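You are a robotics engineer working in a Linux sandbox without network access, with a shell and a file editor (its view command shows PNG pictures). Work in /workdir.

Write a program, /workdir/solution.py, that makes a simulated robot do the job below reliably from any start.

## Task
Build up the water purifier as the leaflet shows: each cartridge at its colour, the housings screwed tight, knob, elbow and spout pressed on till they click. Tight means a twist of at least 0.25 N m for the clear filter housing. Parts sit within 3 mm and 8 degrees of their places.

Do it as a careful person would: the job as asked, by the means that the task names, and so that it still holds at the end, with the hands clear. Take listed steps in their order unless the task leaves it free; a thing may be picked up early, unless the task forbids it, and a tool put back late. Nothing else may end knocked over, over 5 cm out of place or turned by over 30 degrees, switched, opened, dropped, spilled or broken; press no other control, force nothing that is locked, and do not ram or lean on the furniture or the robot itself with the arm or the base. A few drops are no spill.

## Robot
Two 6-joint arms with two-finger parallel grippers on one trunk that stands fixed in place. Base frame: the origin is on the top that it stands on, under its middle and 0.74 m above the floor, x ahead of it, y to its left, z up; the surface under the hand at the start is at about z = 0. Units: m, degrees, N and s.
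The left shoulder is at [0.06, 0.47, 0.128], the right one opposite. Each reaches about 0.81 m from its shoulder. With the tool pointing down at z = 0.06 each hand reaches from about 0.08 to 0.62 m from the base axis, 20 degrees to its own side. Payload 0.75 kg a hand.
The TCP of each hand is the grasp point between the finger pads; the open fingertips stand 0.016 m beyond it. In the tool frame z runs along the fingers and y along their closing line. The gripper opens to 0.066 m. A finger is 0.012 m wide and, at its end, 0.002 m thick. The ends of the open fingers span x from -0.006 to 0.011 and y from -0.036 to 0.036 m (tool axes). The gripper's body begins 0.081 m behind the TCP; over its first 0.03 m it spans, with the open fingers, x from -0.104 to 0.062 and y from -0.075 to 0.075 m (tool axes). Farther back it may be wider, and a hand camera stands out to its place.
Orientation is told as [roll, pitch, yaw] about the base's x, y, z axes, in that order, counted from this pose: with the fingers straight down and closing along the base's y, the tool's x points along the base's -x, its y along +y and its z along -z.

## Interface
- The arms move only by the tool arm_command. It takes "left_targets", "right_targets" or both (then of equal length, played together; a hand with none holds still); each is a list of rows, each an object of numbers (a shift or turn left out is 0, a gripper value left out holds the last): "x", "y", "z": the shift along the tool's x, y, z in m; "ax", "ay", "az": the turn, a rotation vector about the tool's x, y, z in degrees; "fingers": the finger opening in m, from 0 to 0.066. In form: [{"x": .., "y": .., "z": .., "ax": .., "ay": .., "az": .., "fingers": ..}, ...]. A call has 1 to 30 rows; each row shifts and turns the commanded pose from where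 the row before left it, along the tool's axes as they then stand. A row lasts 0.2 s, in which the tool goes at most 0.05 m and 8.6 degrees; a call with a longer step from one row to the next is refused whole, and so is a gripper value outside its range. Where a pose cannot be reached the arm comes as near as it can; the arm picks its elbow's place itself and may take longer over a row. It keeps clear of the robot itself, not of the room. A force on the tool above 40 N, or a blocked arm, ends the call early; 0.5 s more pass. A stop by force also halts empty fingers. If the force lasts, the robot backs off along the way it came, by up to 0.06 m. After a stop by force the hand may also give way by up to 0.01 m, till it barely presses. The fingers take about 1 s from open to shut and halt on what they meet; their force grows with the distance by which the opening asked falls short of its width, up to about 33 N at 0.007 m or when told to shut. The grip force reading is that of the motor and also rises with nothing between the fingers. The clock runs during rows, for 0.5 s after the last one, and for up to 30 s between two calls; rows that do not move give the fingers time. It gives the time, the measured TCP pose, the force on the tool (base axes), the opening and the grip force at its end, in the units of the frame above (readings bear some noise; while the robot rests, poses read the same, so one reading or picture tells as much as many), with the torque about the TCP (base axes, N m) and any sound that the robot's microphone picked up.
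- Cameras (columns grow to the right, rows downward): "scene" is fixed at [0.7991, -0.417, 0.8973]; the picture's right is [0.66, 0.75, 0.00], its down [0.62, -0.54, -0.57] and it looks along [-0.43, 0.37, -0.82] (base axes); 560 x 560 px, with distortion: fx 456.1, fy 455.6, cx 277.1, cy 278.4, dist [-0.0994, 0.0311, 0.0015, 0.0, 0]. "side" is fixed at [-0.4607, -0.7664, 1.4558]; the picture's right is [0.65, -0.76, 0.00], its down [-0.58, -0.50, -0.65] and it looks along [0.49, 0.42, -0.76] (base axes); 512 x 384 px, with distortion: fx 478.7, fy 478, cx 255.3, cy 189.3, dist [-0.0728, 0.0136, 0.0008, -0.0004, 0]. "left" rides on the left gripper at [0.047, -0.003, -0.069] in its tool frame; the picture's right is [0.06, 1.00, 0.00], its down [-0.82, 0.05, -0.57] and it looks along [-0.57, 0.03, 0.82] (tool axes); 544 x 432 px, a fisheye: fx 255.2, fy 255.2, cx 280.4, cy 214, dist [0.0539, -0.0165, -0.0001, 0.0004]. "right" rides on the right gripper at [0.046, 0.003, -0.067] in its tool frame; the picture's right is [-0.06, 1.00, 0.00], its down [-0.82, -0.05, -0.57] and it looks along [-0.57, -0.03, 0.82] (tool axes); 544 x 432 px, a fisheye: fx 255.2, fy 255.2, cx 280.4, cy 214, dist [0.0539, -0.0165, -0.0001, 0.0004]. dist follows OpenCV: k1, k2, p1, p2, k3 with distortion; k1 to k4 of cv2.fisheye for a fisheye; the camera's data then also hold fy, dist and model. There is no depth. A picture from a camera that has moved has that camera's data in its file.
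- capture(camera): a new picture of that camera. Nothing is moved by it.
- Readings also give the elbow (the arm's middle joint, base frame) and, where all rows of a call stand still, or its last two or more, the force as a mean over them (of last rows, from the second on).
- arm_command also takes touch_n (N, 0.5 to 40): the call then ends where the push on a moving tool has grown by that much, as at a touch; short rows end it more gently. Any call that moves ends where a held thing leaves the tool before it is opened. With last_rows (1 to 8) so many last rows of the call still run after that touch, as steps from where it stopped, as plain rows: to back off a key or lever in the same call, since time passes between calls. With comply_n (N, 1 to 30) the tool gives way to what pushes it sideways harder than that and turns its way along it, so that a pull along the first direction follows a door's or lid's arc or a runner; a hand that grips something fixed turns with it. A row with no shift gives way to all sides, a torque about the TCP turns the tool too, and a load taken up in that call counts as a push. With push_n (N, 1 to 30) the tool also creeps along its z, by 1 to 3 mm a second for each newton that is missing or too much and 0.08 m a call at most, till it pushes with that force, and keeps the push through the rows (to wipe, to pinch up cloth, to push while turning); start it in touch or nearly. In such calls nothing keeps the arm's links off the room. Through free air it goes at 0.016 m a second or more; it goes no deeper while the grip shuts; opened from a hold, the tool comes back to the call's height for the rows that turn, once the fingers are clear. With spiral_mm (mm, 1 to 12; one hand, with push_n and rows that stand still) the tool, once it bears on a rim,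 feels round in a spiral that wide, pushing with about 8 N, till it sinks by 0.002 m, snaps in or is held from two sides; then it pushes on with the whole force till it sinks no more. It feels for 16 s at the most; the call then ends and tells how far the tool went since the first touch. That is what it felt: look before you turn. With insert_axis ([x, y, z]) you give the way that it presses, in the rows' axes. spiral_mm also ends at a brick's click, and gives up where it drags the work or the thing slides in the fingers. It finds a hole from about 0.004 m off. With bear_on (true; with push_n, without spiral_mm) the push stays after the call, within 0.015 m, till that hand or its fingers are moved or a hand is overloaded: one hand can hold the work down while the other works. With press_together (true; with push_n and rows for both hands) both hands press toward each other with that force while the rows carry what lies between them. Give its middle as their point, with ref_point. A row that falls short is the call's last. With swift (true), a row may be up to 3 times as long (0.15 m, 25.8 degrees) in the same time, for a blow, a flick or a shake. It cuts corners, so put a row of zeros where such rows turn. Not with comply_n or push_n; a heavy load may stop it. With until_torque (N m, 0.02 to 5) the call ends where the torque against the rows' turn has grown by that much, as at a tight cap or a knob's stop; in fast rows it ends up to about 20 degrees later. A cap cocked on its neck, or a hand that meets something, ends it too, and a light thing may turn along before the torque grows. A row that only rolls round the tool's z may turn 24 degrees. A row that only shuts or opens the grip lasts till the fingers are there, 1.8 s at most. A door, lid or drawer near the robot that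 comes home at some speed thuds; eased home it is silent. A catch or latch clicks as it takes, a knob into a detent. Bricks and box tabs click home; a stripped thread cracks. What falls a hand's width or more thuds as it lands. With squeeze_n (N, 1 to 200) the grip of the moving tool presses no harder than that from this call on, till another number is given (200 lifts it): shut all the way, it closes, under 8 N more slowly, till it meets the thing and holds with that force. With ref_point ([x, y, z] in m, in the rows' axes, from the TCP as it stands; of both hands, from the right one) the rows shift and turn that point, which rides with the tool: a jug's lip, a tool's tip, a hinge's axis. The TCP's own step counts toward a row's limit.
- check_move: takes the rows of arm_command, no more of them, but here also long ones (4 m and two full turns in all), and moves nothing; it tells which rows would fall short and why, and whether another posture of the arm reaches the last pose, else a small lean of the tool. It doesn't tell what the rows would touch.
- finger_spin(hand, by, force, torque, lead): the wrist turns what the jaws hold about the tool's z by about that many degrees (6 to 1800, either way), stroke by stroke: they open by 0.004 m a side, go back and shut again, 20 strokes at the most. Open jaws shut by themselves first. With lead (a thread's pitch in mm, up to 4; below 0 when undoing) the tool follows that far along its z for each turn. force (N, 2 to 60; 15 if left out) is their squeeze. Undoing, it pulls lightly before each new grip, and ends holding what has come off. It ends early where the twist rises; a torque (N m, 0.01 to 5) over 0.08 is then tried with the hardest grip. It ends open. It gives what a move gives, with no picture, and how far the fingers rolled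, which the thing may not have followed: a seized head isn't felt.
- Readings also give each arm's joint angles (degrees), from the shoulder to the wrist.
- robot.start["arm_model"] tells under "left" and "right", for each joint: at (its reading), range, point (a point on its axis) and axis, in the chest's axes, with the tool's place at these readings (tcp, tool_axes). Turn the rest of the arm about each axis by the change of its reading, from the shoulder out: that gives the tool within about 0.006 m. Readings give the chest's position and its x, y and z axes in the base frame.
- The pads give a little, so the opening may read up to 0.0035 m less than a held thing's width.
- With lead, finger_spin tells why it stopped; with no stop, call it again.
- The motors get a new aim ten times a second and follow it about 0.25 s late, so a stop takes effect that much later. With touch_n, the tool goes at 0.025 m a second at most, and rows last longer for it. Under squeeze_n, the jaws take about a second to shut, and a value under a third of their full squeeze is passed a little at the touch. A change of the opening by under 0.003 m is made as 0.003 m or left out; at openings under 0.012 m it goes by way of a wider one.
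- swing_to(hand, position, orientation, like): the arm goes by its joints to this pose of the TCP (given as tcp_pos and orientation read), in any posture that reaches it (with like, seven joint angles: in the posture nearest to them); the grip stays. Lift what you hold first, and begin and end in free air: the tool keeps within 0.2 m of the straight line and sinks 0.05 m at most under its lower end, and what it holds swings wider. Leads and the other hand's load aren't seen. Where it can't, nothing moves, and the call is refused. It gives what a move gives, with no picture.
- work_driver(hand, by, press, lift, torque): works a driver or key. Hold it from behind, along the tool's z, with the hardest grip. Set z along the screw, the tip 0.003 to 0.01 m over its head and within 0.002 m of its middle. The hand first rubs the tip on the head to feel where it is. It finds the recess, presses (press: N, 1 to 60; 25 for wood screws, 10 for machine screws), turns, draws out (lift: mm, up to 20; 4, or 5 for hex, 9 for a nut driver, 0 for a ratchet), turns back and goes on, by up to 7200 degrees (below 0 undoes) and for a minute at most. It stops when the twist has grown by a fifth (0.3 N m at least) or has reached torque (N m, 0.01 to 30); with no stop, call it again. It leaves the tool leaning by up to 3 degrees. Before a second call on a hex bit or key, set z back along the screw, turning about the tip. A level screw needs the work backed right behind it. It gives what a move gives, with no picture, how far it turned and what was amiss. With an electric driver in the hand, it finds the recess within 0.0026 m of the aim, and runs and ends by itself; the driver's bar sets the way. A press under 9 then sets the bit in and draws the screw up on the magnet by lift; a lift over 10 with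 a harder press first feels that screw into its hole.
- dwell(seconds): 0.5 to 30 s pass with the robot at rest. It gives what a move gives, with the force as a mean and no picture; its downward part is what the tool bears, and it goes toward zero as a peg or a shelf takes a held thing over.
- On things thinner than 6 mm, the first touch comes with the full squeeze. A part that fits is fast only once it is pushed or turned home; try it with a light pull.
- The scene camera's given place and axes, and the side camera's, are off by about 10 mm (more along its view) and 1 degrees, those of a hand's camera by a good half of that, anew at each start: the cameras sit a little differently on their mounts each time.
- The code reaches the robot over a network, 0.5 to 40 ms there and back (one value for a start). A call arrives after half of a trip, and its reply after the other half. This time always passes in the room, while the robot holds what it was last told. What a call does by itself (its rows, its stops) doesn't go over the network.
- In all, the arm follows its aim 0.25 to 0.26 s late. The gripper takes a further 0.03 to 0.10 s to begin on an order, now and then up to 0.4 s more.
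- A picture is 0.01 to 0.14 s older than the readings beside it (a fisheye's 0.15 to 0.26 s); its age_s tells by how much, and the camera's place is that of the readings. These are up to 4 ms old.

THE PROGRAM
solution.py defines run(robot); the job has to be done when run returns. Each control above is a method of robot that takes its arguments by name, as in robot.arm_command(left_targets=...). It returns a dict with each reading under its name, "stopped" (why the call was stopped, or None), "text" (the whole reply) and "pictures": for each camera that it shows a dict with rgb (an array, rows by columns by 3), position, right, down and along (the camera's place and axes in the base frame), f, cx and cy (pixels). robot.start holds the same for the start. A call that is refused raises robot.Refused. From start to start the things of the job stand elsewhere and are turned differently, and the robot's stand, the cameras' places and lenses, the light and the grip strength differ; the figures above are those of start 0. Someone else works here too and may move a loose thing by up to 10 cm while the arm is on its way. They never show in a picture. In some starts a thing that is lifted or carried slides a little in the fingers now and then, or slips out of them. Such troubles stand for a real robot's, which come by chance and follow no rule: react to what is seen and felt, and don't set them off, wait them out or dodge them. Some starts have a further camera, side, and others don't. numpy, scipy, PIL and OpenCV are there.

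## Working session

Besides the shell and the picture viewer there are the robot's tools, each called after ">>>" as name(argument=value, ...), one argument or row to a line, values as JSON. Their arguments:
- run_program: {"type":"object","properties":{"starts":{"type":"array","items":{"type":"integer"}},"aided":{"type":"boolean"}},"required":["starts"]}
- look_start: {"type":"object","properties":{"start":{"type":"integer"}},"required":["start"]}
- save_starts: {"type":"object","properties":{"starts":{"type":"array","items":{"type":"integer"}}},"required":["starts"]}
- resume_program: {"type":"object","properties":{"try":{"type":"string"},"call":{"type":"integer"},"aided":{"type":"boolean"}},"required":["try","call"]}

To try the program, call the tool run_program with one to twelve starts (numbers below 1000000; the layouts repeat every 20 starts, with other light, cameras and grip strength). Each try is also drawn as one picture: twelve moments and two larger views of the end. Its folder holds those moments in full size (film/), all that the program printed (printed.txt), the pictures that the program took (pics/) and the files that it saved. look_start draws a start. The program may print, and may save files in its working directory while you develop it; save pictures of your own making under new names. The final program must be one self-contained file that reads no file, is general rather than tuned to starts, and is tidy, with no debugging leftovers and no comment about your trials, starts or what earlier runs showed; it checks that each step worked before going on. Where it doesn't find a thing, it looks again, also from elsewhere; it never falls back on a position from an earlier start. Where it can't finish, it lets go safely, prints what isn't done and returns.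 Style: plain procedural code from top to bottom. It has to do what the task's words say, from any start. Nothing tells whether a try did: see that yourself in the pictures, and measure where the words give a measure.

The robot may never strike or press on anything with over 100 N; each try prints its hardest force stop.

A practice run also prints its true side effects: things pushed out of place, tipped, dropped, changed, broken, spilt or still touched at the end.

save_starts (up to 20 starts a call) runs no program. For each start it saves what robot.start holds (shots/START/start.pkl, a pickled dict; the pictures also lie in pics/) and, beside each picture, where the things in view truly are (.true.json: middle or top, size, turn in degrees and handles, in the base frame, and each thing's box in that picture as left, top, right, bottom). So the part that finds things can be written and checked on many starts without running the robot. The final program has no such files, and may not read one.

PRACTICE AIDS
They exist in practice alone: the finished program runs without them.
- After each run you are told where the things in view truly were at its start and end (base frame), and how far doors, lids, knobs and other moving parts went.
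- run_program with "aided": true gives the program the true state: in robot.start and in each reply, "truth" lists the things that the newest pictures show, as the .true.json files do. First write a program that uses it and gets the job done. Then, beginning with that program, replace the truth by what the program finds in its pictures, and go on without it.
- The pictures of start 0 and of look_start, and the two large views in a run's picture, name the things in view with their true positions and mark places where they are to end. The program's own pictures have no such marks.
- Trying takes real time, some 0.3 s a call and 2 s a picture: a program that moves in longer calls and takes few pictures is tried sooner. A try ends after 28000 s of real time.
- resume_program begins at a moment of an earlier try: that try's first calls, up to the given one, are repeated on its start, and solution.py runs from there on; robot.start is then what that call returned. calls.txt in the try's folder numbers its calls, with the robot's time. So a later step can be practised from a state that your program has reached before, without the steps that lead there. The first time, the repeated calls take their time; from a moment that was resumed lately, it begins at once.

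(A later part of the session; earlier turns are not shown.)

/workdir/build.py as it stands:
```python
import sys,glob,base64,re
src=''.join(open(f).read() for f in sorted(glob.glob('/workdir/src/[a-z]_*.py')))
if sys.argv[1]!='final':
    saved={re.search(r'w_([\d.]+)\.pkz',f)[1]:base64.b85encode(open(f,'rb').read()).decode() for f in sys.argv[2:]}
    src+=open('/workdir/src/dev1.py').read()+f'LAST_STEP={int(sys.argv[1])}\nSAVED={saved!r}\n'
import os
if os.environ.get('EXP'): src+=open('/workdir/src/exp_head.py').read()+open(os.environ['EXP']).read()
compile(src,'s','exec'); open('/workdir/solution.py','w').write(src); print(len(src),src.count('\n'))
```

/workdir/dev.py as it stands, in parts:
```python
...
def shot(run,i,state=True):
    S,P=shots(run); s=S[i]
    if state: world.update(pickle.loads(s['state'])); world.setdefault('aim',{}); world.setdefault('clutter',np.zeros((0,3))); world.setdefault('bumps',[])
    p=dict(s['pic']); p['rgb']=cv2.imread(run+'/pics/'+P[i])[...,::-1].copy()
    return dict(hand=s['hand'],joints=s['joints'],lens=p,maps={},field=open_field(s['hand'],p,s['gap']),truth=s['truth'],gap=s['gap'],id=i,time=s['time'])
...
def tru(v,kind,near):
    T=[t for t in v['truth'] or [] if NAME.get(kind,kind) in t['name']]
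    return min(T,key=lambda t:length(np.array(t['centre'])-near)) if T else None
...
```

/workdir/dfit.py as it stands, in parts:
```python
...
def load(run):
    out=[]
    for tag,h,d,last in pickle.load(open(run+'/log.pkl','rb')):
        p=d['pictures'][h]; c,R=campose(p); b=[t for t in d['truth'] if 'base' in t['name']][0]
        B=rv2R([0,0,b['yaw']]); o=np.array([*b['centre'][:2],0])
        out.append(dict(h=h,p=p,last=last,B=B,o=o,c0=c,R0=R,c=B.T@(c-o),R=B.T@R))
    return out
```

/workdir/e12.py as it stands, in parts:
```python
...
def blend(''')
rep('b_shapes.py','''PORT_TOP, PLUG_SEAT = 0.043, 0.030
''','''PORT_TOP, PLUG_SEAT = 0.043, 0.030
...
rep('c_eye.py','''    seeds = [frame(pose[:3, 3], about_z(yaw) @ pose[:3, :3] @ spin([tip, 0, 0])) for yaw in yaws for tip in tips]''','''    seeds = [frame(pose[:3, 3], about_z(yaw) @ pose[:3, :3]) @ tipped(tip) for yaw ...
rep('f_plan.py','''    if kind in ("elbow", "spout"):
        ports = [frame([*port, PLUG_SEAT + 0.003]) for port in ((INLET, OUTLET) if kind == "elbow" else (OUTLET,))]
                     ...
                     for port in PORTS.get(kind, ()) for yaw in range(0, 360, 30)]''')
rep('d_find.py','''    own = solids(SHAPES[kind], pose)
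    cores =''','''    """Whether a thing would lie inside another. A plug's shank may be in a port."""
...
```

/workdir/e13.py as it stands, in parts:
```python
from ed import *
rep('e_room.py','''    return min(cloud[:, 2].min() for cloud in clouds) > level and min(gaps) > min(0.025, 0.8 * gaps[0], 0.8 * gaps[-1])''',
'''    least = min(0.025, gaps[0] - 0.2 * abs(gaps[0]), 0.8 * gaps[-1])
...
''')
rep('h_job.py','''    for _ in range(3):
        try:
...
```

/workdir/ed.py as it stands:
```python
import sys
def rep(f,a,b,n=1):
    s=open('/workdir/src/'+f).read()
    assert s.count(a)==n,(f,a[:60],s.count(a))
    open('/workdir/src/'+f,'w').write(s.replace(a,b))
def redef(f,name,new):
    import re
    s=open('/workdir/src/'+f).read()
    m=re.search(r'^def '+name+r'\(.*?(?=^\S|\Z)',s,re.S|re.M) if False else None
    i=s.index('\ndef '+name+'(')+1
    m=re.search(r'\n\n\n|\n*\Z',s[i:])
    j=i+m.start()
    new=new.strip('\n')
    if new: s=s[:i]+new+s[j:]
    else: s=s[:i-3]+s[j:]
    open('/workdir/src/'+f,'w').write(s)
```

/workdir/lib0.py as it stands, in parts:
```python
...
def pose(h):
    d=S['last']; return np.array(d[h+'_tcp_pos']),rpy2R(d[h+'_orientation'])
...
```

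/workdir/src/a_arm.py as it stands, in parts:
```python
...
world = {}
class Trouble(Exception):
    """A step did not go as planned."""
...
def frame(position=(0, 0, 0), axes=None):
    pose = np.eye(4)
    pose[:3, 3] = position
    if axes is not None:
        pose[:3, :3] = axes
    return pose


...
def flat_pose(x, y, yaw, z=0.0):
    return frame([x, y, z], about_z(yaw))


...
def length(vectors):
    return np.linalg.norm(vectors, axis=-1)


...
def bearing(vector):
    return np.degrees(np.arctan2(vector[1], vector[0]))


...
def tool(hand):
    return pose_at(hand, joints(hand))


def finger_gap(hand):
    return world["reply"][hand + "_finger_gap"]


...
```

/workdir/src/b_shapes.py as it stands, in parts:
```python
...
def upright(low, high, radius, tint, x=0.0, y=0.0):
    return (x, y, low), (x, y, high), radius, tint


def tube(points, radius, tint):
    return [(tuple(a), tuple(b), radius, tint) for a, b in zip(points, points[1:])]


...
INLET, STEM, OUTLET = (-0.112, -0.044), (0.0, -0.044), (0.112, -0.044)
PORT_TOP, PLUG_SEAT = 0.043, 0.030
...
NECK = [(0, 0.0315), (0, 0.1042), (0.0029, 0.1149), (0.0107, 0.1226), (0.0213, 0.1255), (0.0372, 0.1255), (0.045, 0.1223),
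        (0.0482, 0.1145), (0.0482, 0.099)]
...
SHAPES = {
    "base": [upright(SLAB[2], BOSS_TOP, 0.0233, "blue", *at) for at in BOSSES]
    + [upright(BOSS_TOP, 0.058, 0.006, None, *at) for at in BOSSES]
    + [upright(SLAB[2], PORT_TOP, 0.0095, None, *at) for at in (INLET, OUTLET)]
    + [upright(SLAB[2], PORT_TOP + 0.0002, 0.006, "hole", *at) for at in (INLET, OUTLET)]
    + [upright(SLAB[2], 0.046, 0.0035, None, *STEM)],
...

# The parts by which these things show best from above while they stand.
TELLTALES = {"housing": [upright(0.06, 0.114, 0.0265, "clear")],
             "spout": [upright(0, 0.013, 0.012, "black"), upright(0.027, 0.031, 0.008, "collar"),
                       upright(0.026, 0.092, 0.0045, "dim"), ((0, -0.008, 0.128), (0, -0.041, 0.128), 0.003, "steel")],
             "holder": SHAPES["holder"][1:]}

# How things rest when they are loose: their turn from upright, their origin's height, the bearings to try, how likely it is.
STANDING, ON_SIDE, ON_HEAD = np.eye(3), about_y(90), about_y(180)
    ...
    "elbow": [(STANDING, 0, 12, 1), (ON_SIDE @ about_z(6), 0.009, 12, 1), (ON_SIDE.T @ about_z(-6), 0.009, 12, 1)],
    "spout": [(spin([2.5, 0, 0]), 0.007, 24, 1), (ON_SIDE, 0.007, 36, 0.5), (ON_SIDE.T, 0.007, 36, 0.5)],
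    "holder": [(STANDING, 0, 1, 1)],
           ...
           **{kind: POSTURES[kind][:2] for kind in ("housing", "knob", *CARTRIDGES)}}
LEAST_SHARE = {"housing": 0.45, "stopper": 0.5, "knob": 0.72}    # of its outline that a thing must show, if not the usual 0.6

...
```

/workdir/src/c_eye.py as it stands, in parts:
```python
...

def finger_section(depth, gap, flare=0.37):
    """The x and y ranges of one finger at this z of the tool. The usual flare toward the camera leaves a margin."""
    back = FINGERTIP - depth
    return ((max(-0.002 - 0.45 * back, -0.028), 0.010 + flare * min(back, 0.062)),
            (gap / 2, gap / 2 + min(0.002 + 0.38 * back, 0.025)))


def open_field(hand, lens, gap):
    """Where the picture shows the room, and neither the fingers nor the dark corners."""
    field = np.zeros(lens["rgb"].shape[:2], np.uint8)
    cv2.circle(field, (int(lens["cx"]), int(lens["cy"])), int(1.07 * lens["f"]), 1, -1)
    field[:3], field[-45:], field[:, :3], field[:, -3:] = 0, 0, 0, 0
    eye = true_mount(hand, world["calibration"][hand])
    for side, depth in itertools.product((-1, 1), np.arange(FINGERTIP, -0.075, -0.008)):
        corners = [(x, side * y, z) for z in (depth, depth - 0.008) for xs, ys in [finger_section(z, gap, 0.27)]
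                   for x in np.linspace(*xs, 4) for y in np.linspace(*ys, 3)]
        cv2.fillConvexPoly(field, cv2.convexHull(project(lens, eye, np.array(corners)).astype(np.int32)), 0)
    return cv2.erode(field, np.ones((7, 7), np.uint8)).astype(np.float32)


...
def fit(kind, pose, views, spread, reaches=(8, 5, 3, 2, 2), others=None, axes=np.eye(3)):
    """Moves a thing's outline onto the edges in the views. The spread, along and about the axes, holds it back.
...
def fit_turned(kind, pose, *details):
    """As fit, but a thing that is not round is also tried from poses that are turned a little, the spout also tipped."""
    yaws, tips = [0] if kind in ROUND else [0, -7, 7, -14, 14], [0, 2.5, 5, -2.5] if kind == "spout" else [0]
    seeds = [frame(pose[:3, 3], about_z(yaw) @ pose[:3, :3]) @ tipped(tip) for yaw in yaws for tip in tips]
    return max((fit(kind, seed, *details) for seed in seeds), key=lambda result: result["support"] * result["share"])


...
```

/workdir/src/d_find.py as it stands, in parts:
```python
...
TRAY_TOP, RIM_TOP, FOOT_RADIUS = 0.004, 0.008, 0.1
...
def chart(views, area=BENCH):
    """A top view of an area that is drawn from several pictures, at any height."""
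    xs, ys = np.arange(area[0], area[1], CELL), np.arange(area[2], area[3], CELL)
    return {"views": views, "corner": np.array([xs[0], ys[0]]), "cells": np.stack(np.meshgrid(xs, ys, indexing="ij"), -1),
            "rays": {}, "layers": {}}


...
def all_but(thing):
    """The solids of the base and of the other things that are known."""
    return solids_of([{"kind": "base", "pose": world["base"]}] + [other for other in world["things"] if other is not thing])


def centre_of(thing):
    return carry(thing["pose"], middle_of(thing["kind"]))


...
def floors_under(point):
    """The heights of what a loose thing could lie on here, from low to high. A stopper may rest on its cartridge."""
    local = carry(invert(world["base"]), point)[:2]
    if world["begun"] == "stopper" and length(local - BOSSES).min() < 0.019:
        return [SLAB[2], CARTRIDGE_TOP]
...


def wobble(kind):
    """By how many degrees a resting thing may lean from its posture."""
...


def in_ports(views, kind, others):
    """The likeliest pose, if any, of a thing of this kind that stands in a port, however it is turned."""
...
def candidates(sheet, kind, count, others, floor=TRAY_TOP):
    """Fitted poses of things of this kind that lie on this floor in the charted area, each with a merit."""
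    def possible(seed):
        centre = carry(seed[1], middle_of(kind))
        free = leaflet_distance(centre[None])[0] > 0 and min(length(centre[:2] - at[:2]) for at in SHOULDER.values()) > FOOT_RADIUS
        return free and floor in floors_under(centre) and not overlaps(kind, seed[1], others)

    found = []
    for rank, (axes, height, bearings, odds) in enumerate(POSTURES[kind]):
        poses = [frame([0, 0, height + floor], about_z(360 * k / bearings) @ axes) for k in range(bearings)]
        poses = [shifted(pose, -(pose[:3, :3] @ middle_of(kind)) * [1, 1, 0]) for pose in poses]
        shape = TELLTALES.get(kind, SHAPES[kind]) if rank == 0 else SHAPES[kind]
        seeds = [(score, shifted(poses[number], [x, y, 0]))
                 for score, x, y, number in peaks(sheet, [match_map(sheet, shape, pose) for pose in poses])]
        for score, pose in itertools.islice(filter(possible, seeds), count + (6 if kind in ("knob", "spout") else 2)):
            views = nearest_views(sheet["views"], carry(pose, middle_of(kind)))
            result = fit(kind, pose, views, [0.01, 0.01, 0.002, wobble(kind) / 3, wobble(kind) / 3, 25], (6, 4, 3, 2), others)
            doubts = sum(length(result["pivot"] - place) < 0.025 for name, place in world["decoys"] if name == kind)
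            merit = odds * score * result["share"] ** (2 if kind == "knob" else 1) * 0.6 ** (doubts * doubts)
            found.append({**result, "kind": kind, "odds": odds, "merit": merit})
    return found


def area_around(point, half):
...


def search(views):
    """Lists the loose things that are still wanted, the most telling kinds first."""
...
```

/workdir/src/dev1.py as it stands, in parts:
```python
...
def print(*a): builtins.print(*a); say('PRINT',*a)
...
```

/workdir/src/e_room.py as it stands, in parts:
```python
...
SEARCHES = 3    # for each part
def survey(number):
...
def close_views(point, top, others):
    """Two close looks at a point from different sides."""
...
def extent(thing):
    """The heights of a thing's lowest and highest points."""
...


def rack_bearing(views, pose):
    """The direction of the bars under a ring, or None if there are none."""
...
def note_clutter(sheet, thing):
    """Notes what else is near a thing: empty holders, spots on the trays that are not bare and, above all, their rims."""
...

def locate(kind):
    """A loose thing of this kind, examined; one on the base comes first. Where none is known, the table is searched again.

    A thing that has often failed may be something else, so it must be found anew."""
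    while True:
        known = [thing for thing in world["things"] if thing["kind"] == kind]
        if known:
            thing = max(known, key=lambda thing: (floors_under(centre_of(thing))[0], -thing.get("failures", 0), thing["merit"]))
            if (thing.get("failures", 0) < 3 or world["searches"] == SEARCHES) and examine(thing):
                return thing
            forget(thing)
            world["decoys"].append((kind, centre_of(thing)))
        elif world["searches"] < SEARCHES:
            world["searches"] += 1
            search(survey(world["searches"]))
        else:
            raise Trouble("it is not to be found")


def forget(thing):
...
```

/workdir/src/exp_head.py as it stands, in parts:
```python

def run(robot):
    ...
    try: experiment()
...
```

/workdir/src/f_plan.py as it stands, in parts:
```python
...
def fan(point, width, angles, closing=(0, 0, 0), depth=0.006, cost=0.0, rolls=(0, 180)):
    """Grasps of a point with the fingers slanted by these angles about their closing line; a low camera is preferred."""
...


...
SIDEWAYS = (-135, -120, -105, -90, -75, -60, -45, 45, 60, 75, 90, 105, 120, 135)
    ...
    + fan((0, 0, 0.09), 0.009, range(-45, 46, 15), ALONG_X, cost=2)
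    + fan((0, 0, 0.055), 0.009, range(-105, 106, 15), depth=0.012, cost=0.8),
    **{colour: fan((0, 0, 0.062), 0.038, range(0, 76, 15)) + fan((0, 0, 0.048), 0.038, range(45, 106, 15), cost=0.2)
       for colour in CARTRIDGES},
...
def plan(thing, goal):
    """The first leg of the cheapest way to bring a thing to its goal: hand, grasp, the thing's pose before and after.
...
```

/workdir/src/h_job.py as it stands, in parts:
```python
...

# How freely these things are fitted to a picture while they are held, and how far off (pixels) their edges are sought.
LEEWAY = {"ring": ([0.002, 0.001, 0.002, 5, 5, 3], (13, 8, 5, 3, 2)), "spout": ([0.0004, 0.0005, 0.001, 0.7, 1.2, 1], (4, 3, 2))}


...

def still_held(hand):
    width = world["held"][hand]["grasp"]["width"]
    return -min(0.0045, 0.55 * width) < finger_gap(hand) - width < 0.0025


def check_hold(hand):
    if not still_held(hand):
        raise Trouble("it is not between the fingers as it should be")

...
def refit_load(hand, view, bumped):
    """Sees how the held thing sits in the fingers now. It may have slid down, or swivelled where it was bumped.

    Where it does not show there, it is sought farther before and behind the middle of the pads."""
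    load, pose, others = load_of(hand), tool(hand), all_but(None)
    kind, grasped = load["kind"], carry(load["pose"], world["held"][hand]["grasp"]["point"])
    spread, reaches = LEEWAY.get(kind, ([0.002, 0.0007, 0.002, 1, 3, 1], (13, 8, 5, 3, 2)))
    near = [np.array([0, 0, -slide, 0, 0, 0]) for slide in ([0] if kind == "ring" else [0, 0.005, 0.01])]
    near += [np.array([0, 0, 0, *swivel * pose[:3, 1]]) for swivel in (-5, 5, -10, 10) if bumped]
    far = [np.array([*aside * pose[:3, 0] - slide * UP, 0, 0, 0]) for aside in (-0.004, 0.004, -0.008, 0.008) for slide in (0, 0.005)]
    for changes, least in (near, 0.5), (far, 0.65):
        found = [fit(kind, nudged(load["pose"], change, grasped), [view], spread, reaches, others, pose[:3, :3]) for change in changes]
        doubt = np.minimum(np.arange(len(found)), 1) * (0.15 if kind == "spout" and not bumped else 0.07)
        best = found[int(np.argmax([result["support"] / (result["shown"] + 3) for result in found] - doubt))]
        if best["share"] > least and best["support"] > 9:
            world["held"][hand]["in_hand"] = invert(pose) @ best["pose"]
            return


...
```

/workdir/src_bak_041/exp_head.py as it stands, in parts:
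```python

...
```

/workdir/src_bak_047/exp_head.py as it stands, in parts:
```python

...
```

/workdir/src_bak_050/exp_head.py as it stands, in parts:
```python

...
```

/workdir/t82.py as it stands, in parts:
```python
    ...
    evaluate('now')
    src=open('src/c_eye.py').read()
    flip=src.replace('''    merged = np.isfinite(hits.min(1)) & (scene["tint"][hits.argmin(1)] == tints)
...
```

View /workdir/m.png

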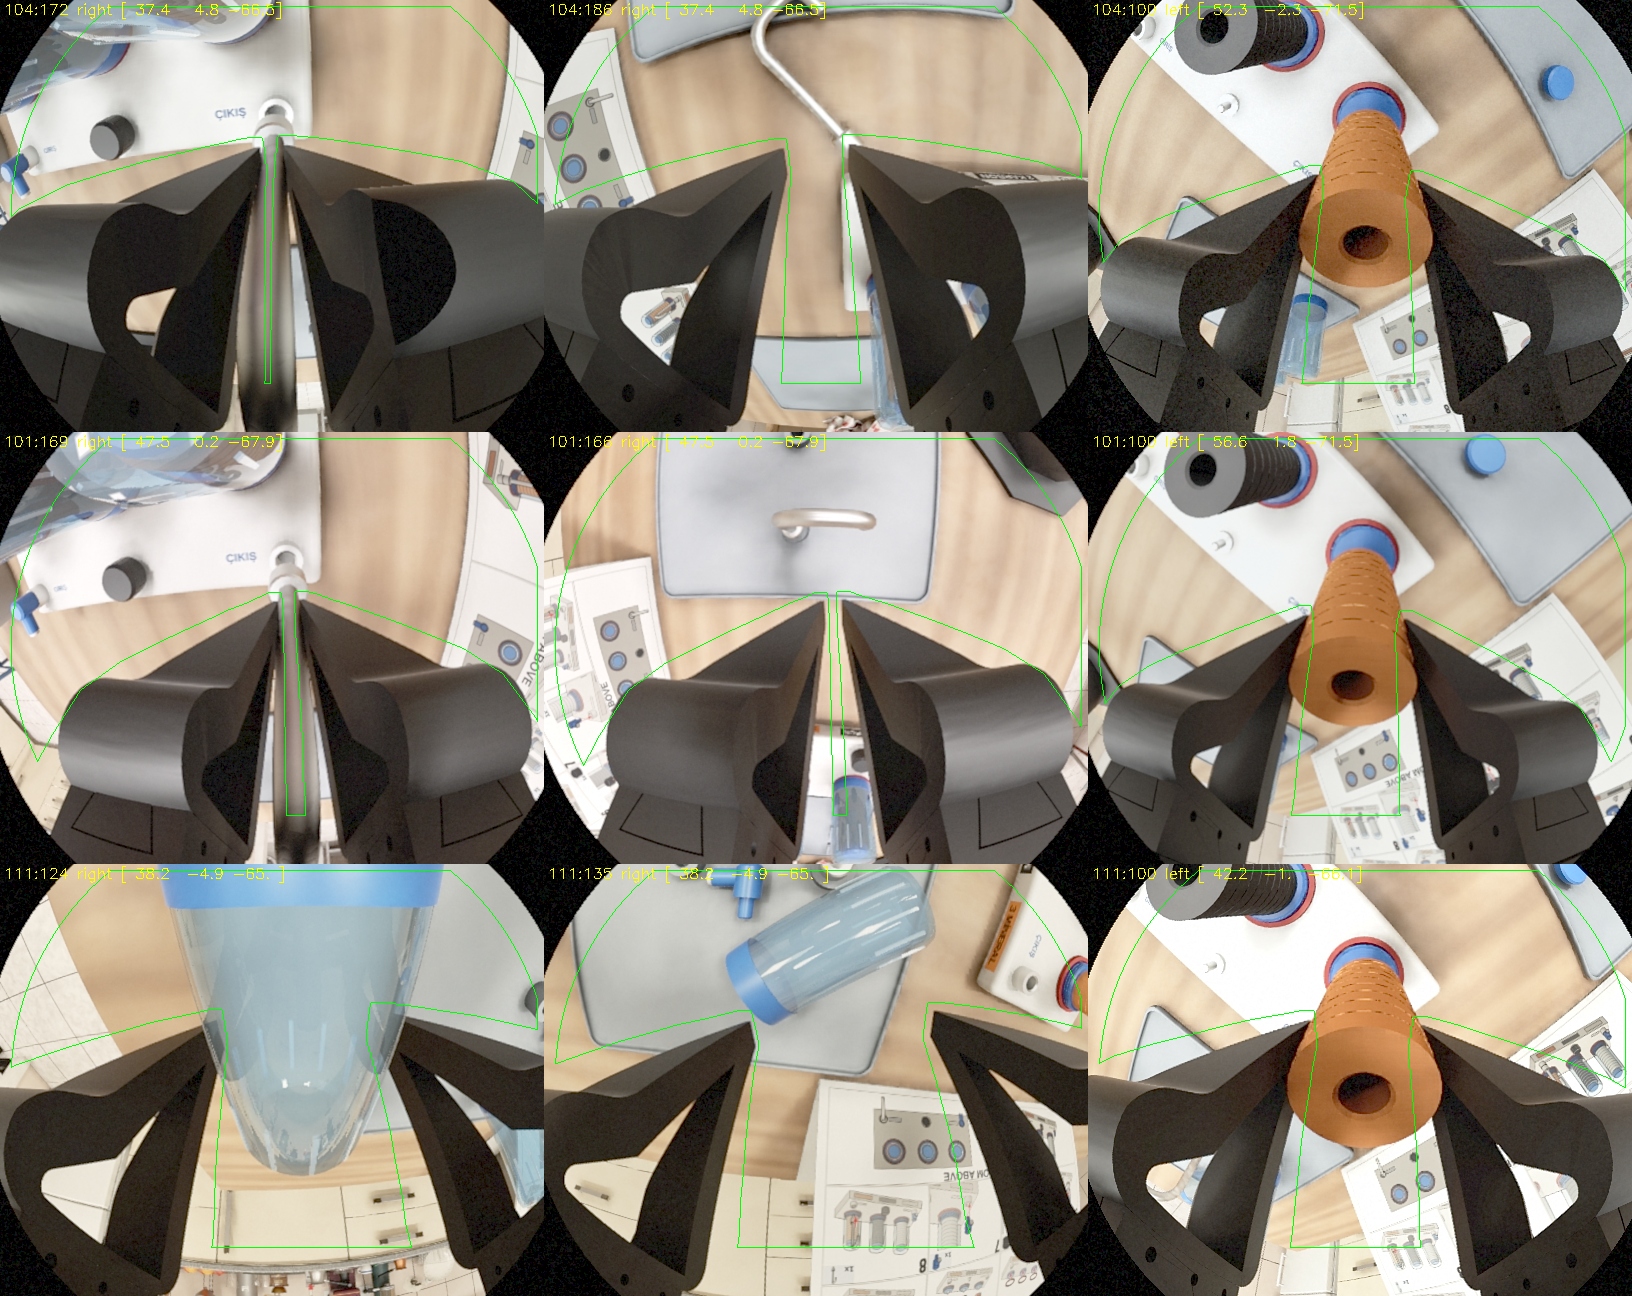

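```bash
cd /workdir && python3 - <<'E'
from ed import rep
rep('c_eye.py','''def finger_section(depth, gap, flare=0.37):
    """The x and y ranges of one finger at this z of the tool. The usual flare toward the camera leaves a margin."""''','''def finger_section(depth, gap, tight=False):
    """The x and y ranges of one finger at this z of the tool; unless they are to be tight, with a margin toward the camera."""''')
rep('c_eye.py','0.010 + flare * min(back, 0.062)','0.010 + (0.27 if tight else 0.37) * min(back, 0.062)')
rep('c_eye.py','[finger_section(z, gap, 0.27)]','[finger_section(z, gap, hand in world["held"])]')
rep('b_shapes.py','(ON_SIDE, 0.007, 36, 0.5), (ON_SIDE.T, 0.007, 36, 0.5)','(ON_SIDE, 0.007, 90, 0.7), (ON_SIDE.T, 0.007, 90, 0.7)')
E
cat > t90.py <<'E'
exec(open('dev.py').read())
R='runs/050_start104'
for first in (198,218,52):
    V=[shot(R,i) for i in range(first,first+18)]; world['things']=[]; world['decoys']=[]; sheet=chart(V); t=time.process_time()
    print(first,world['leaflet'])
    for o in sorted(candidates(sheet,'spout',1,all_but(None)),key=lambda o:-o['merit'])[:5]: print('  ',o['pivot'],o['odds'],round(o['merit'],3),round(o['share'],2))
    print('  cpu',time.process_time()-t)
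E
python3 t90.py; grep -n "search" runs/050_start104/out.txt | cut -c1-30
```

```text
198 [ 0.56  -0.026]
   [ 0.284 -0.269  0.012] 0.7 0.189 0.6
   [0.535 0.081 0.012] 0.7 0.149 0.54
   [0.535 0.077 0.012] 0.7 0.1 0.43
   [ 0.536 -0.128  0.009] 0.7 0.096 0.45
   [ 0.317 -0.304  0.012] 0.7 0.092 0.41
  cpu 7.201247913
218 [ 0.56  -0.026]
   [ 0.284 -0.269  0.013] 0.7 0.217 0.66
   [0.537 0.078 0.009] 0.7 0.141 0.56
   [0.154 0.618 0.009] 0.7 0.12 0.48
   [0.323 0.553 0.012] 0.7 0.113 0.5
   [ 0.559 -0.092  0.074] 1 0.109 0.44
  cpu 7.1022941899999985
52 [ 0.56  -0.026]
   [ 0.35  -0.257  0.072] 1 0.299 0.78
   [0.19  0.619 0.009] 0.7 0.122 0.48
   [0.156 0.617 0.007] 0.7 0.122 0.47
   [ 0.364 -0.279  0.07 ] 1 0.116 0.44
   [0.295 0.616 0.012] 0.7 0.115 0.5
  cpu 7.053128632000002
2: 122.2 search #0 hous1:0.44@
10: 254.7 search #48 hous1:0.5
390:1550.8 search #198 spou0.5
392:1616.7 search #218 spou1:0
394:1685.6 search #238 spou1:0
```

```bash
cd /workdir && python3 - <<'E'
from ed import rep
rep('b_shapes.py','''# The parts by which these things show best from above while they stand.
TELLTALES = {"housing": [upright(0.06, 0.114, 0.0265, "clear")],
             "spout": [upright(0, 0.013, 0.012, "black"), upright(0.027, 0.031, 0.008, "collar"),
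                       upright(0.026, 0.092, 0.0045, "dim"), ((0, -0.008, 0.128), (0, -0.041, 0.128), 0.003, "steel")],
             "holder": SHAPES["holder"][1:]}
''','''# The parts by which these things show best from above while they stand, and while they lie.
TELLTALES = {"housing": [upright(0.06, 0.114, 0.0265, "clear")],
             "spout": [upright(0, 0.013, 0.012, "black"), upright(0.027, 0.031, 0.008, "collar"),
                       upright(0.026, 0.092, 0.0045, "dim"), ((0, -0.008, 0.128), (0, -0.041, 0.128), 0.003, "steel")],
             "holder": SHAPES["holder"][1:]}
LYING_TELLTALES = {"spout": [upright(0, 0.1, 0.003, "collar")] + tube([(0, -y, z) for y, z in NECK[3:]], 0.003, "steel")}
''')
rep('d_find.py','shape = TELLTALES.get(kind, SHAPES[kind]) if rank == 0 else SHAPES[kind]','shape = (LYING_TELLTALES if rank else TELLTALES).get(kind, SHAPES[kind])')
rep('b_shapes.py','(ON_SIDE, 0.007, 90, 0.7), (ON_SIDE.T, 0.007, 90, 0.7)','(ON_SIDE, 0.007, 72, 0.5), (ON_SIDE.T, 0.007, 72, 0.5)')
E
python3 t90.py
```

```text
198 [ 0.56  -0.026]
   [ 0.284 -0.27   0.012] 0.5 0.194 0.6
   [0.538 0.042 0.074] 1 0.09 0.43
   [0.435 0.547 0.074] 1 0.088 0.46
   [0.555 0.105 0.072] 1 0.087 0.41
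   [0.577 0.118 0.073] 1 0.084 0.42
  cpu 6.225233209
218 [ 0.56  -0.026]
   [ 0.284 -0.269  0.013] 0.5 0.221 0.64
   [ 0.559 -0.092  0.074] 1 0.109 0.44
   [ 0.56  -0.155  0.073] 1 0.09 0.37
   [ 0.556 -0.174  0.073] 1 0.087 0.39
   [ 0.578 -0.192  0.071] 1 0.083 0.35
  cpu 6.416371294999999
52 [ 0.56  -0.026]
   [ 0.35  -0.257  0.072] 1 0.299 0.78
   [ 0.364 -0.279  0.07 ] 1 0.116 0.44
   [ 0.398 -0.27   0.072] 1 0.097 0.41
   [ 0.558 -0.092  0.072] 1 0.092 0.42
   [0.435 0.53  0.013] 0.5 0.087 0.58
  cpu 6.297602684999999
```

```bash
cd /workdir && python3 - <<'E'
from ed import rep,redef
rep('b_shapes.py','LEAST_SHARE = {"housing": 0.45, "stopper": 0.5, "knob": 0.72}    # of its outline that a thing must show, if not the usual 0.6',
 '\n# The share of its outline that a thing must show, if not the usual 0.6.\nLEAST_SHARE = {"housing": 0.45, "stopper": 0.5, "knob": 0.72, "spout": 0.54}')
redef('e_room.py','examine','''def likeliest(thing, sheet, others):
    """The best fit of a thing like this in the charted area."""
    def worth(option):
        return (option["share"] ** 3 * (option["merit"] * option["odds"]) ** 0.3 * min(1, option["support"] / 40)
                / (1 + length(option["pivot"] - centre) / 0.3))

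    kind, centre, views = thing["kind"], centre_of(thing), sheet["views"]
    found = [{"pose": thing["pose"], "merit": 0.6, "odds": 1}]
    found += in_ports(views, kind, others) if length(centre - world["base"][:3, 3]) < 0.2 else []
    for floor in {TRAY_TOP, *floors_under(centre)}:
        found += sorted(candidates(sheet, kind, 1, others, floor), key=lambda option: -option["merit"])[:4]
    spread = [0.004, 0.004, 0.004, wobble(kind), wobble(kind), 8]
    found = sorted(({**option, **fit(kind, option["pose"], views, spread, reaches, others)}
                    for option in found for reaches in ((5, 3, 2, 2), (10, 7, 5, 3, 2, 2))), key=worth)
    return max(({**option, **fit_turned(kind, option["pose"], views, spread, (4, 3, 2, 2), others)} for option in found[-4:]), key=worth)


def examine(thing):
    """Finds out from near by how a thing lies. It may have been moved since it was seen."""
    kind, others = thing["kind"], all_but(thing)
    for _ in range(3):
        centre = centre_of(thing)
        views = close_views(centre, extent(thing)[1], others)
        sheet = chart(views, area_around(centre, 0.14))
        best = likeliest(thing, sheet, others)
        if best["share"] < LEAST_SHARE.get(kind, 0.6):
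            break
        thing.update(pose=best["pose"], share=best["share"])
        if length(best["pivot"] - centre) < 0.04:
            note_clutter(sheet, thing)
            bars = rack_bearing(views, thing["pose"]) if kind == "ring" else None
            thing["racked"] = bars is not None
            if thing["racked"]:
                thing["pose"] = thing["pose"] @ flat_pose(0, 0, bars - bearing(thing["pose"][:, 0]))
            return True
    return False
''')
redef('e_room.py','locate','''def locate(kind):
    """A loose thing of this kind, examined; one on the base comes first. Where it is not as expected, the table is searched again.

    A thing that has often failed may be something else, so it must be found anew."""
    while True:
        known = [thing for thing in world["things"] if thing["kind"] == kind]
        if known:
            thing = max(known, key=lambda thing: (floors_under(centre_of(thing))[0], -thing.get("failures", 0), thing["merit"]))
            if (thing.get("failures", 0) < 3 or world["searches"] == SEARCHES) and examine(thing):
                return thing
            forget(thing)
            world["decoys"].append((kind, centre_of(thing)))
        if world["searches"] < SEARCHES:
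            world["searches"] += 1
            search(survey(world["searches"]))
        elif not known:
            raise Trouble("it is not to be found")
''')
rep('f_plan.py','''    + fan((0, 0, 0.055), 0.009, range(-105, 106, 15), depth=0.012, cost=0.8),''','''    + fan((0, 0, 0.055), 0.009, range(-105, 106, 15), depth=0.012, cost=0.8)
    + fan((0, -0.0241, 0.104), 0.0576, SIDEWAYS[2:-2], depth=0.012, cost=1),''')
rep('h_job.py','''# How freely these things are fitted to a picture while they are held, and how far off (pixels) their edges are sought.
LEEWAY = {"ring": ([0.002, 0.001, 0.002, 5, 5, 3], (13, 8, 5, 3, 2)), "spout": ([0.0004, 0.0005, 0.001, 0.7, 1.2, 1], (4, 3, 2))}
''','''# How freely a held thing is fitted to a picture, and how far off (pixels) its edges are sought.
LEEWAY, RING_LEEWAY = ([0.002, 0.0007, 0.002, 1, 3, 1], (13, 8, 5, 3, 2)), ([0.002, 0.001, 0.002, 5, 5, 3], (13, 8, 5, 3, 2))
END_ON_LEEWAY = ([0.0004, 0.0005, 0.001, 0.7, 1.2, 1], (4, 3, 2))
''')
rep('h_job.py','''    Where it does not show there, it is sought farther before and behind the middle of the pads."""''','''    Where it does not show there, it is sought farther before and behind the middle of the pads. The spout shows too
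    little for that while it is seen end on."""''')
rep('h_job.py','''    spread, reaches = LEEWAY.get(kind, ([0.002, 0.0007, 0.002, 1, 3, 1], (13, 8, 5, 3, 2)))
''','''    end_on = kind == "spout" and load["pose"][:3, 2] @ pose[:3, 2] < -0.9
    spread, reaches = END_ON_LEEWAY if end_on else RING_LEEWAY if kind == "ring" else LEEWAY
''')
rep('h_job.py','for changes, least in (near, 0.5), (far, 0.65):','for changes, least in [(near, 0.5)] if end_on else [(near, 0.5), (far, 0.65)]:')
rep('h_job.py','(0.15 if kind == "spout" and not bumped else 0.07)','(0.15 if end_on and not bumped else 0.07)')
rep('h_job.py','''def still_held(hand):
    width = world["held"][hand]["grasp"]["width"]
    return -min(0.0045, 0.55 * width) < finger_gap(hand) - width < 0.0025


def check_hold(hand):
    if not still_held(hand):
''','''def still_held(hand):
    return finger_gap(hand) > 0.45 * world["held"][hand]["grasp"]["width"]


def check_hold(hand):
    if not still_held(hand) or not -0.0045 < finger_gap(hand) - world["held"][hand]["grasp"]["width"] < 0.0025:
''')
E
cat > t91.py <<'E'
exec(open('dev.py').read())
import zlib
R='runs/050_start104'
w,colours,step=pickle.loads(zlib.decompress(open(R+'/w_1314.5.pkz','rb').read()))
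for i in (169,183,186,189,196,216,236,256):
    V=[shot(R,i),shot(R,i+1)]; world['sheet']=w['sheet']
    thing=[t for t in world['things'] if t['kind']=='spout'][0]; others=all_but(thing); t0=time.process_time()
    b=likeliest(thing,chart(V,area_around(centre_of(thing),0.14)),others); t=tru(V[0],'spout',b['pivot'])
    print(i,b['pivot'],round(b['share'],2),t['centre'],f'{time.process_time()-t0:.1f}s')
    if b['share']>0.54:
        thing['pose']=b['pose']; t0=time.process_time()
        l=plan(thing,{"poses":[world['base']@frame([*OUTLET,PLUG_SEAT+.001])],"entry":0.013,"on_base":True})
        print('    ',l['hand'],round(l['cost'],1),l['final'],l['grasp']['point'],'seat' in l,None if l['after'] is None else (l['after'][:3,3],round(bearing(l['after'][:,0]))),[round(np.degrees(np.arccos(-(l[k]@l['grasp']['pose'])[2,2]))) for k in ('before','after') if l[k] is not None],f'{time.process_time()-t0:.1f}s')
E
python3 t91.py
```

```text
169 [ 0.35  -0.257  0.072] 0.8 [0.353, -0.252, 0.076] 3.2s
     right 1.0 True [0.   0.   0.06] True (array([ 0.357, -0.05 ,  0.031]), -4) [4, 0] 0.1s
183 [ 0.378 -0.143  0.009] 0.65 [0.381, -0.14, 0.012] 3.6s
     right 3.1 True [ 0.    -0.024  0.104] True (array([ 0.359, -0.05 ,  0.031]), -4) [38, 45] 0.1s
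186 [ 0.377 -0.143  0.011] 0.6 [0.381, -0.14, 0.012] 3.4s
     right 3.4 True [ 0.    -0.024  0.104] True (array([ 0.358, -0.049,  0.031]), -4) [27, 60] 0.1s
189 [ 0.289 -0.27   0.013] 0.67 [0.289, -0.269, 0.013] 3.3s
     right 5.7 True [ 0.    -0.024  0.104] True (array([ 0.358, -0.049,  0.031]), -4) [30, 60] 2.1s
196 [ 0.285 -0.272  0.01 ] 0.57 [0.284, -0.269, 0.016] 3.3s
     right 9.1 False [0.    0.    0.055] False (array([ 0.342, -0.322,  0.011]), 150) [11, 0] 2.1s
216 [0.539 0.083 0.009] 0.43 [0.284, -0.269, 0.016] 3.4s
236 [ 0.56  -0.095  0.075] 0.41 [0.284, -0.269, 0.016] 3.2s
256 [0.547 0.037 0.076] 0.41 [0.284, -0.269, 0.016] 3.3s
```

```bash
cd /workdir && cat res.sh; python3 build.py 15 runs/050_start104/w_1314.5.pkz runs/050_start111/w_647.2.pkz; grep -E " (1314\.[45]|1385\.[678]) s" runs/050_start104/calls.txt; grep -E " 647\.[12] s" runs/050_start111/calls.txt
```

```text
#!/bin/bash
# res.sh run time laststep
python3 build.py ${3:-15} runs/$1/w_$2.pkz; grep " $2 s" runs/$1/calls.txt
1894350 2307
1123 1314.5 s dwell
1202 1385.7 s dwell
1203 1385.7 s capture
610 647.2 s dwell
611 647.2 s capture
```

>>> resume_program(
  try="050_start104",
  call=1202,
  aided=true,
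)

```text
start 104: the program ran to its end; ended at 1583 s after 160 calls; force stops 1, the hardest at 40 N; side effects: none; picture: runs/051_start104/film.png
truly, at the start (base frame, m): purifier base middle [0.344, 0.002, 0.029], turned 11.0 degrees; red sealing ring middle [0.31, 0.373, 0.013], turned -90.0 degrees; white filter cartridge middle [0.48, 0.257, 0.047], turned 170.0 degrees; blue cartridge stopper middle [0.559, 0.282, 0.01], turned -134.0 degrees; red sealing ring middle [0.31, 0.285, 0.013], turned -90.0 degrees; black filter cartridge middle [0.515, 0.174, 0.047], turned -9.0 degrees; blue cartridge stopper middle [0.396, 0.322, 0.013], turned -139.0 degrees; red sealing ring middle [0.31, 0.197, 0.013], turned -90.0 degrees; orange filter cartridge middle [0.45, 0.384, 0.047], turned -45.0 degrees; blue cartridge stopper middle [0.426, 0.18, 0.013], turned -155.0 degrees; clear filter housing middle [0.474, -0.234, 0.061], turned -90.0 degrees; clear filter housing middle [0.473, -0.322, 0.061], turned -90.0 degrees; clear filter housing middle [0.491, -0.399, 0.031], turned 149.0 degrees; blue inlet elbow middle [0.38, -0.287, 0.012], turned 39.0 degrees; black flow knob middle [0.301, -0.372, 0.014], turned 74.0 degrees; swan neck spout middle [0.353, -0.252, 0.076], turned -90.0 degrees
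truly, at the end (base frame, m): purifier base middle [0.25, 0.005, 0.029], turned -3.0 degrees; red sealing ring middle [0.339, 0.028, 0.032], turned -46.0 degrees; white filter cartridge middle [0.163, 0.038, 0.087], turned 120.0 degrees; blue cartridge stopper middle [0.339, 0.028, 0.13], turned 146.0 degrees; red sealing ring middle [0.251, 0.033, 0.032], turned -61.0 degrees; black filter cartridge middle [0.251, 0.034, 0.087], turned 93.0 degrees; blue cartridge stopper middle [0.163, 0.039, 0.13], turned 128.0 degrees; red sealing ring middle [0.163, 0.039, 0.032], turned -62.0 degrees; orange filter cartridge middle [0.339, 0.028, 0.087], turned -80.0 degrees; blue cartridge stopper middle [0.25, 0.034, 0.13], turned -143.0 degrees; clear filter housing middle [0.164, 0.039, 0.091], turned -99.0 degrees; clear filter housing middle [0.251, 0.033, 0.091], turned -39.0 degrees; clear filter housing middle [0.339, 0.028, 0.091], turned -84.0 degrees; blue inlet elbow middle [0.135, -0.044, 0.048], turned 0.0 degrees; black flow knob middle [0.247, -0.038, 0.044], turned -79.0 degrees; swan neck spout middle [0.357, -0.067, 0.095], turned -5.0 degrees
spout: it does not stand in its place
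The purifier is built up.
```

```bash
cd /workdir && grep -v holders runs/051_start104/out.txt | cut -c1-220
```

```text
1385.7 ===== spout cpu 2 calls 0 pics 0
1402.1  examine #2 True spout [ 377.5 -142.9    9.1] y-0 t87 | err [-2.2  1.5 -2.9] y-90.0 t88 share 0.68  
1402.1  plan right cost 6.4 final True tilts 27 60 point [  0.  -24.1 104. ]
1419.1  picked #4 ('spout', 0.5, 60) spout [ 378.5 -143.5   40.6] y-2 t87 | err [-3.2  1.  -2.4] y-105.0 t88 g 0.055
1426.3   load #5 [(0.77, 61), (0.58, 42), (0.53, 39)] d [-1.6  0.2 -0.1] [0.3 0.5 0.1]
1426.3   base #5 (0.0, 0) 0.0 d [0. 0. 0.] 0.0
1430.8   load #6 [(0.82, 65), (0.58, 44), (0.47, 36)] d [-0.3  0.1  0.3] [0.1 0.1 0.2]
1430.8   base #6 (0.0, 0) 0.0 d [0. 0. 0.] 0.0
1432.6  lined up onbase [112.2 -68.7 111.1] t0.1 | true [106.7 -68.5 113. ] y-7 t0 z[0.047, 0.178]
1436.9   felt 14.0 wanted 6.5 [-0.9  1. ] F[-3.1, -9.8, 2.2] T[0.11, 0.09, 0.2] g0.0549
1444.3  lowered onbase [113.6 -67.5  94.8] t0.4 | true [108.7 -67.4  97. ] y-7 t0 z[0.031, 0.162] F[0.4, -0.3, 6.5] T[-0.16, 0.08, -0.27] g0.0549
1446.7   ! arm_command stopped in row 7 (right hand): the held thing left the tool; the commanded pose is now the measured one 
1446.7   bear 7 [-24.   -6.  -23.9] F[-0.8, -3.2, 0.1] T[0.06, 0.14, 0.16] g0.0 [0.03, 0.163]
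1449.4   bear 13 [-35.3  -8.6 -57.5] F[-0.3, 1.4, 3.9] T[-0.2, -0.03, -0.19] g0.0 [0.027, 0.163]
1453.2  released onbase [102.1 -75.8  35.2] t9.4 | true [ 99.  -54.9  99. ] y-56 t6 z[0.031, 0.168]
1454.2   turn -4.1 onbase [102.1 -75.8  35.2] t9.4 | true [ 99.  -54.9 100. ] y-57 t6 z[0.031, 0.168]
1454.2   base #7 (0.0, 0) 0.0 d [0. 0. 0.] 0.0
1454.2   sits False [-7.1  1.9  0.9] [  1.4  -2.5 -20.7]
1480.8  examine #12 True spout [331.5 -61.9  91.6] y-62 t6 | err [-0.1 -1.5 -3.4] y-62.0 t6 share 0.77  
1480.8   sits False [-25.1  10.3  -1.1] [  2.8  -5.5 -57.9]
1480.8  placed False ('holder', 0.0, 0) onbase [ 86.9 -57.8  91.6] t5.9 | true [ 86.1 -57.6  95. ] y-59 t6 z[0.026, 0.163]
1480.8 PRINT spout: it does not stand in its place
1492.9   base #14 (0.83, 114) 137 d [ 0.8  0.3 -0.7] 0.4
1492.9 seek base [249.4   1.8] -3.4 | true [250.   6.] -3
1499.8  examine #15 True spout [332.  -61.6  92.6] y-62 t7 | err [-0.4 -1.4 -2.4] y-62.0 t6 share 0.88  
1499.8   sits False [-25.8   9.7  -0.2] [  3.6  -5.8 -58.6]
1499.8  plan right cost 1.5 final True tilts 21 15 point [ 0.  0. 60.]
1517.8  picked #17 ('spout', 0.85, 99) spout [331.3 -60.6 117.6] y-62 t6 | err [-0.1 -1.4 -2.4] y-62.0 t7 g 0.0078
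1529.5   load #18 [(1.0, 7), (1.0, 7), (1.0, 7)] d [0. 0. 0.] [0. 0. 0.]
1529.5   base #18 (0.83, 80) 96 d [ 0.4 -1.1 -0.6] -0.3
1534.6   load #19 [(1.0, 7), (1.0, 8), (0.86, 6)] d [0. 0. 0.] [0. 0. 0.]
1534.6   base #19 (0.79, 67) 85 d [ 0.1 -0.4  0.3] -0.3
1537.6  lined up onbase [110.8 -68.7 111.9] t0.1 | true [109.7 -68.4 114. ] y-1 t1 z[0.048, 0.18]
1544.8  lowered onbase [111.7 -69.6  94.4] t0.2 | true [110.8 -69.3  97. ] y-1 t1 z[0.031, 0.163] F[1.4, 1.0, 3.5] T[-0.21, 0.08, 0.09] g0.0078
1546.1   bear 7 [ 0.  -4.1 -1.3] F[0.0, 0.6, 9.5] T[0.31, -0.14, -0.07] g0.0078 [0.027, 0.162]
1547.4   bear 13 [ 0.7 -8.8 -4.2] F[-0.1, 1.8, 16.3] T[0.08, 0.1, 0.01] g0.0078 [0.025, 0.162]
1551.4  released onbase [112.  -73.6  90.5] t2.0 | true [110.  -73.3  95. ] y-2 t6 z[0.026, 0.163]
1552.4   turn 0.6 onbase [112.  -73.6  90.5] t2.0 | true [110.  -73.3  95. ] y-2 t6 z[0.026, 0.163]
1552.4   base #20 (0.85, 81) 95 d [ 0.8 -0.8 -0.8] -0.3
1552.4   sits True [-0.7 -5.2  0.4] [ 5.5 -0.  -2. ]
1552.4  placed True ('spout', 0.48, 44) onbase [111.8 -66.7  93.8] t0.0 | true [110.  -73.3  95. ] y-2 t6 z[0.026, 0.163]
1555.6   base #21 (0.89, 100) 112 d [-0.1  0.2 -0.9] 0.0
1561.8   bear 7 [ 0.3 -2.8  0.7] F[0.6, 1.5, 8.3] T[-0.24, 0.0, -0.01] g0.0258 [0.025, 0.162]
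1565.9   bear 7 [ 0.2 -0.6 -0.2] F[3.9, 6.0, 14.0] T[-0.33, 0.01, 0.06] g0.0078 [0.03, 0.162]
1567.0   ! arm_command  snap
1567.0   bear 13 [-0.3 -0.9 -0.6] F[2.7, 4.4, 17.4] T[-1.37, 0.4, 0.06] g0.0078 [0.029, 0.161]
1571.0  pushed onbase [112.  -68.1  92.8] t0.0 | true [110.6 -66.3  95. ] y-2 t0 z[0.03, 0.161]
1572.0   turn 0.9 onbase [111.9 -66.9  93.8] t0.0 | true [110.6 -66.3  95. ] y-2 t0 z[0.03, 0.161]
1572.0   base #22 (0.92, 98) 107 d [-0.  -0.1 -0.9] -0.2
1572.0   sits False [-0.9 -1.4 -4. ] [ 2.2  0.7 -2.5]
1577.7  examine #23 True spout [356.6 -74.5  93. ] y-6 t1 | err [-0.5 -3.7 -2. ] y-5.0 t0 share 0.77  
1577.7   sits True [-0.5 -0.   0.3] [-0.6  0.  -2. ]
1577.7  CONFIRMED True ('holder', 0.28, 13) onbase [111.5 -68.1  93. ] t0.6 | true [110.6 -66.3  95. ] y-2 t0 z[0.03, 0.161]
1583.2 PRINT The purifier is built up.
1583.2 END cpu 38 calls 134 pics 25
```

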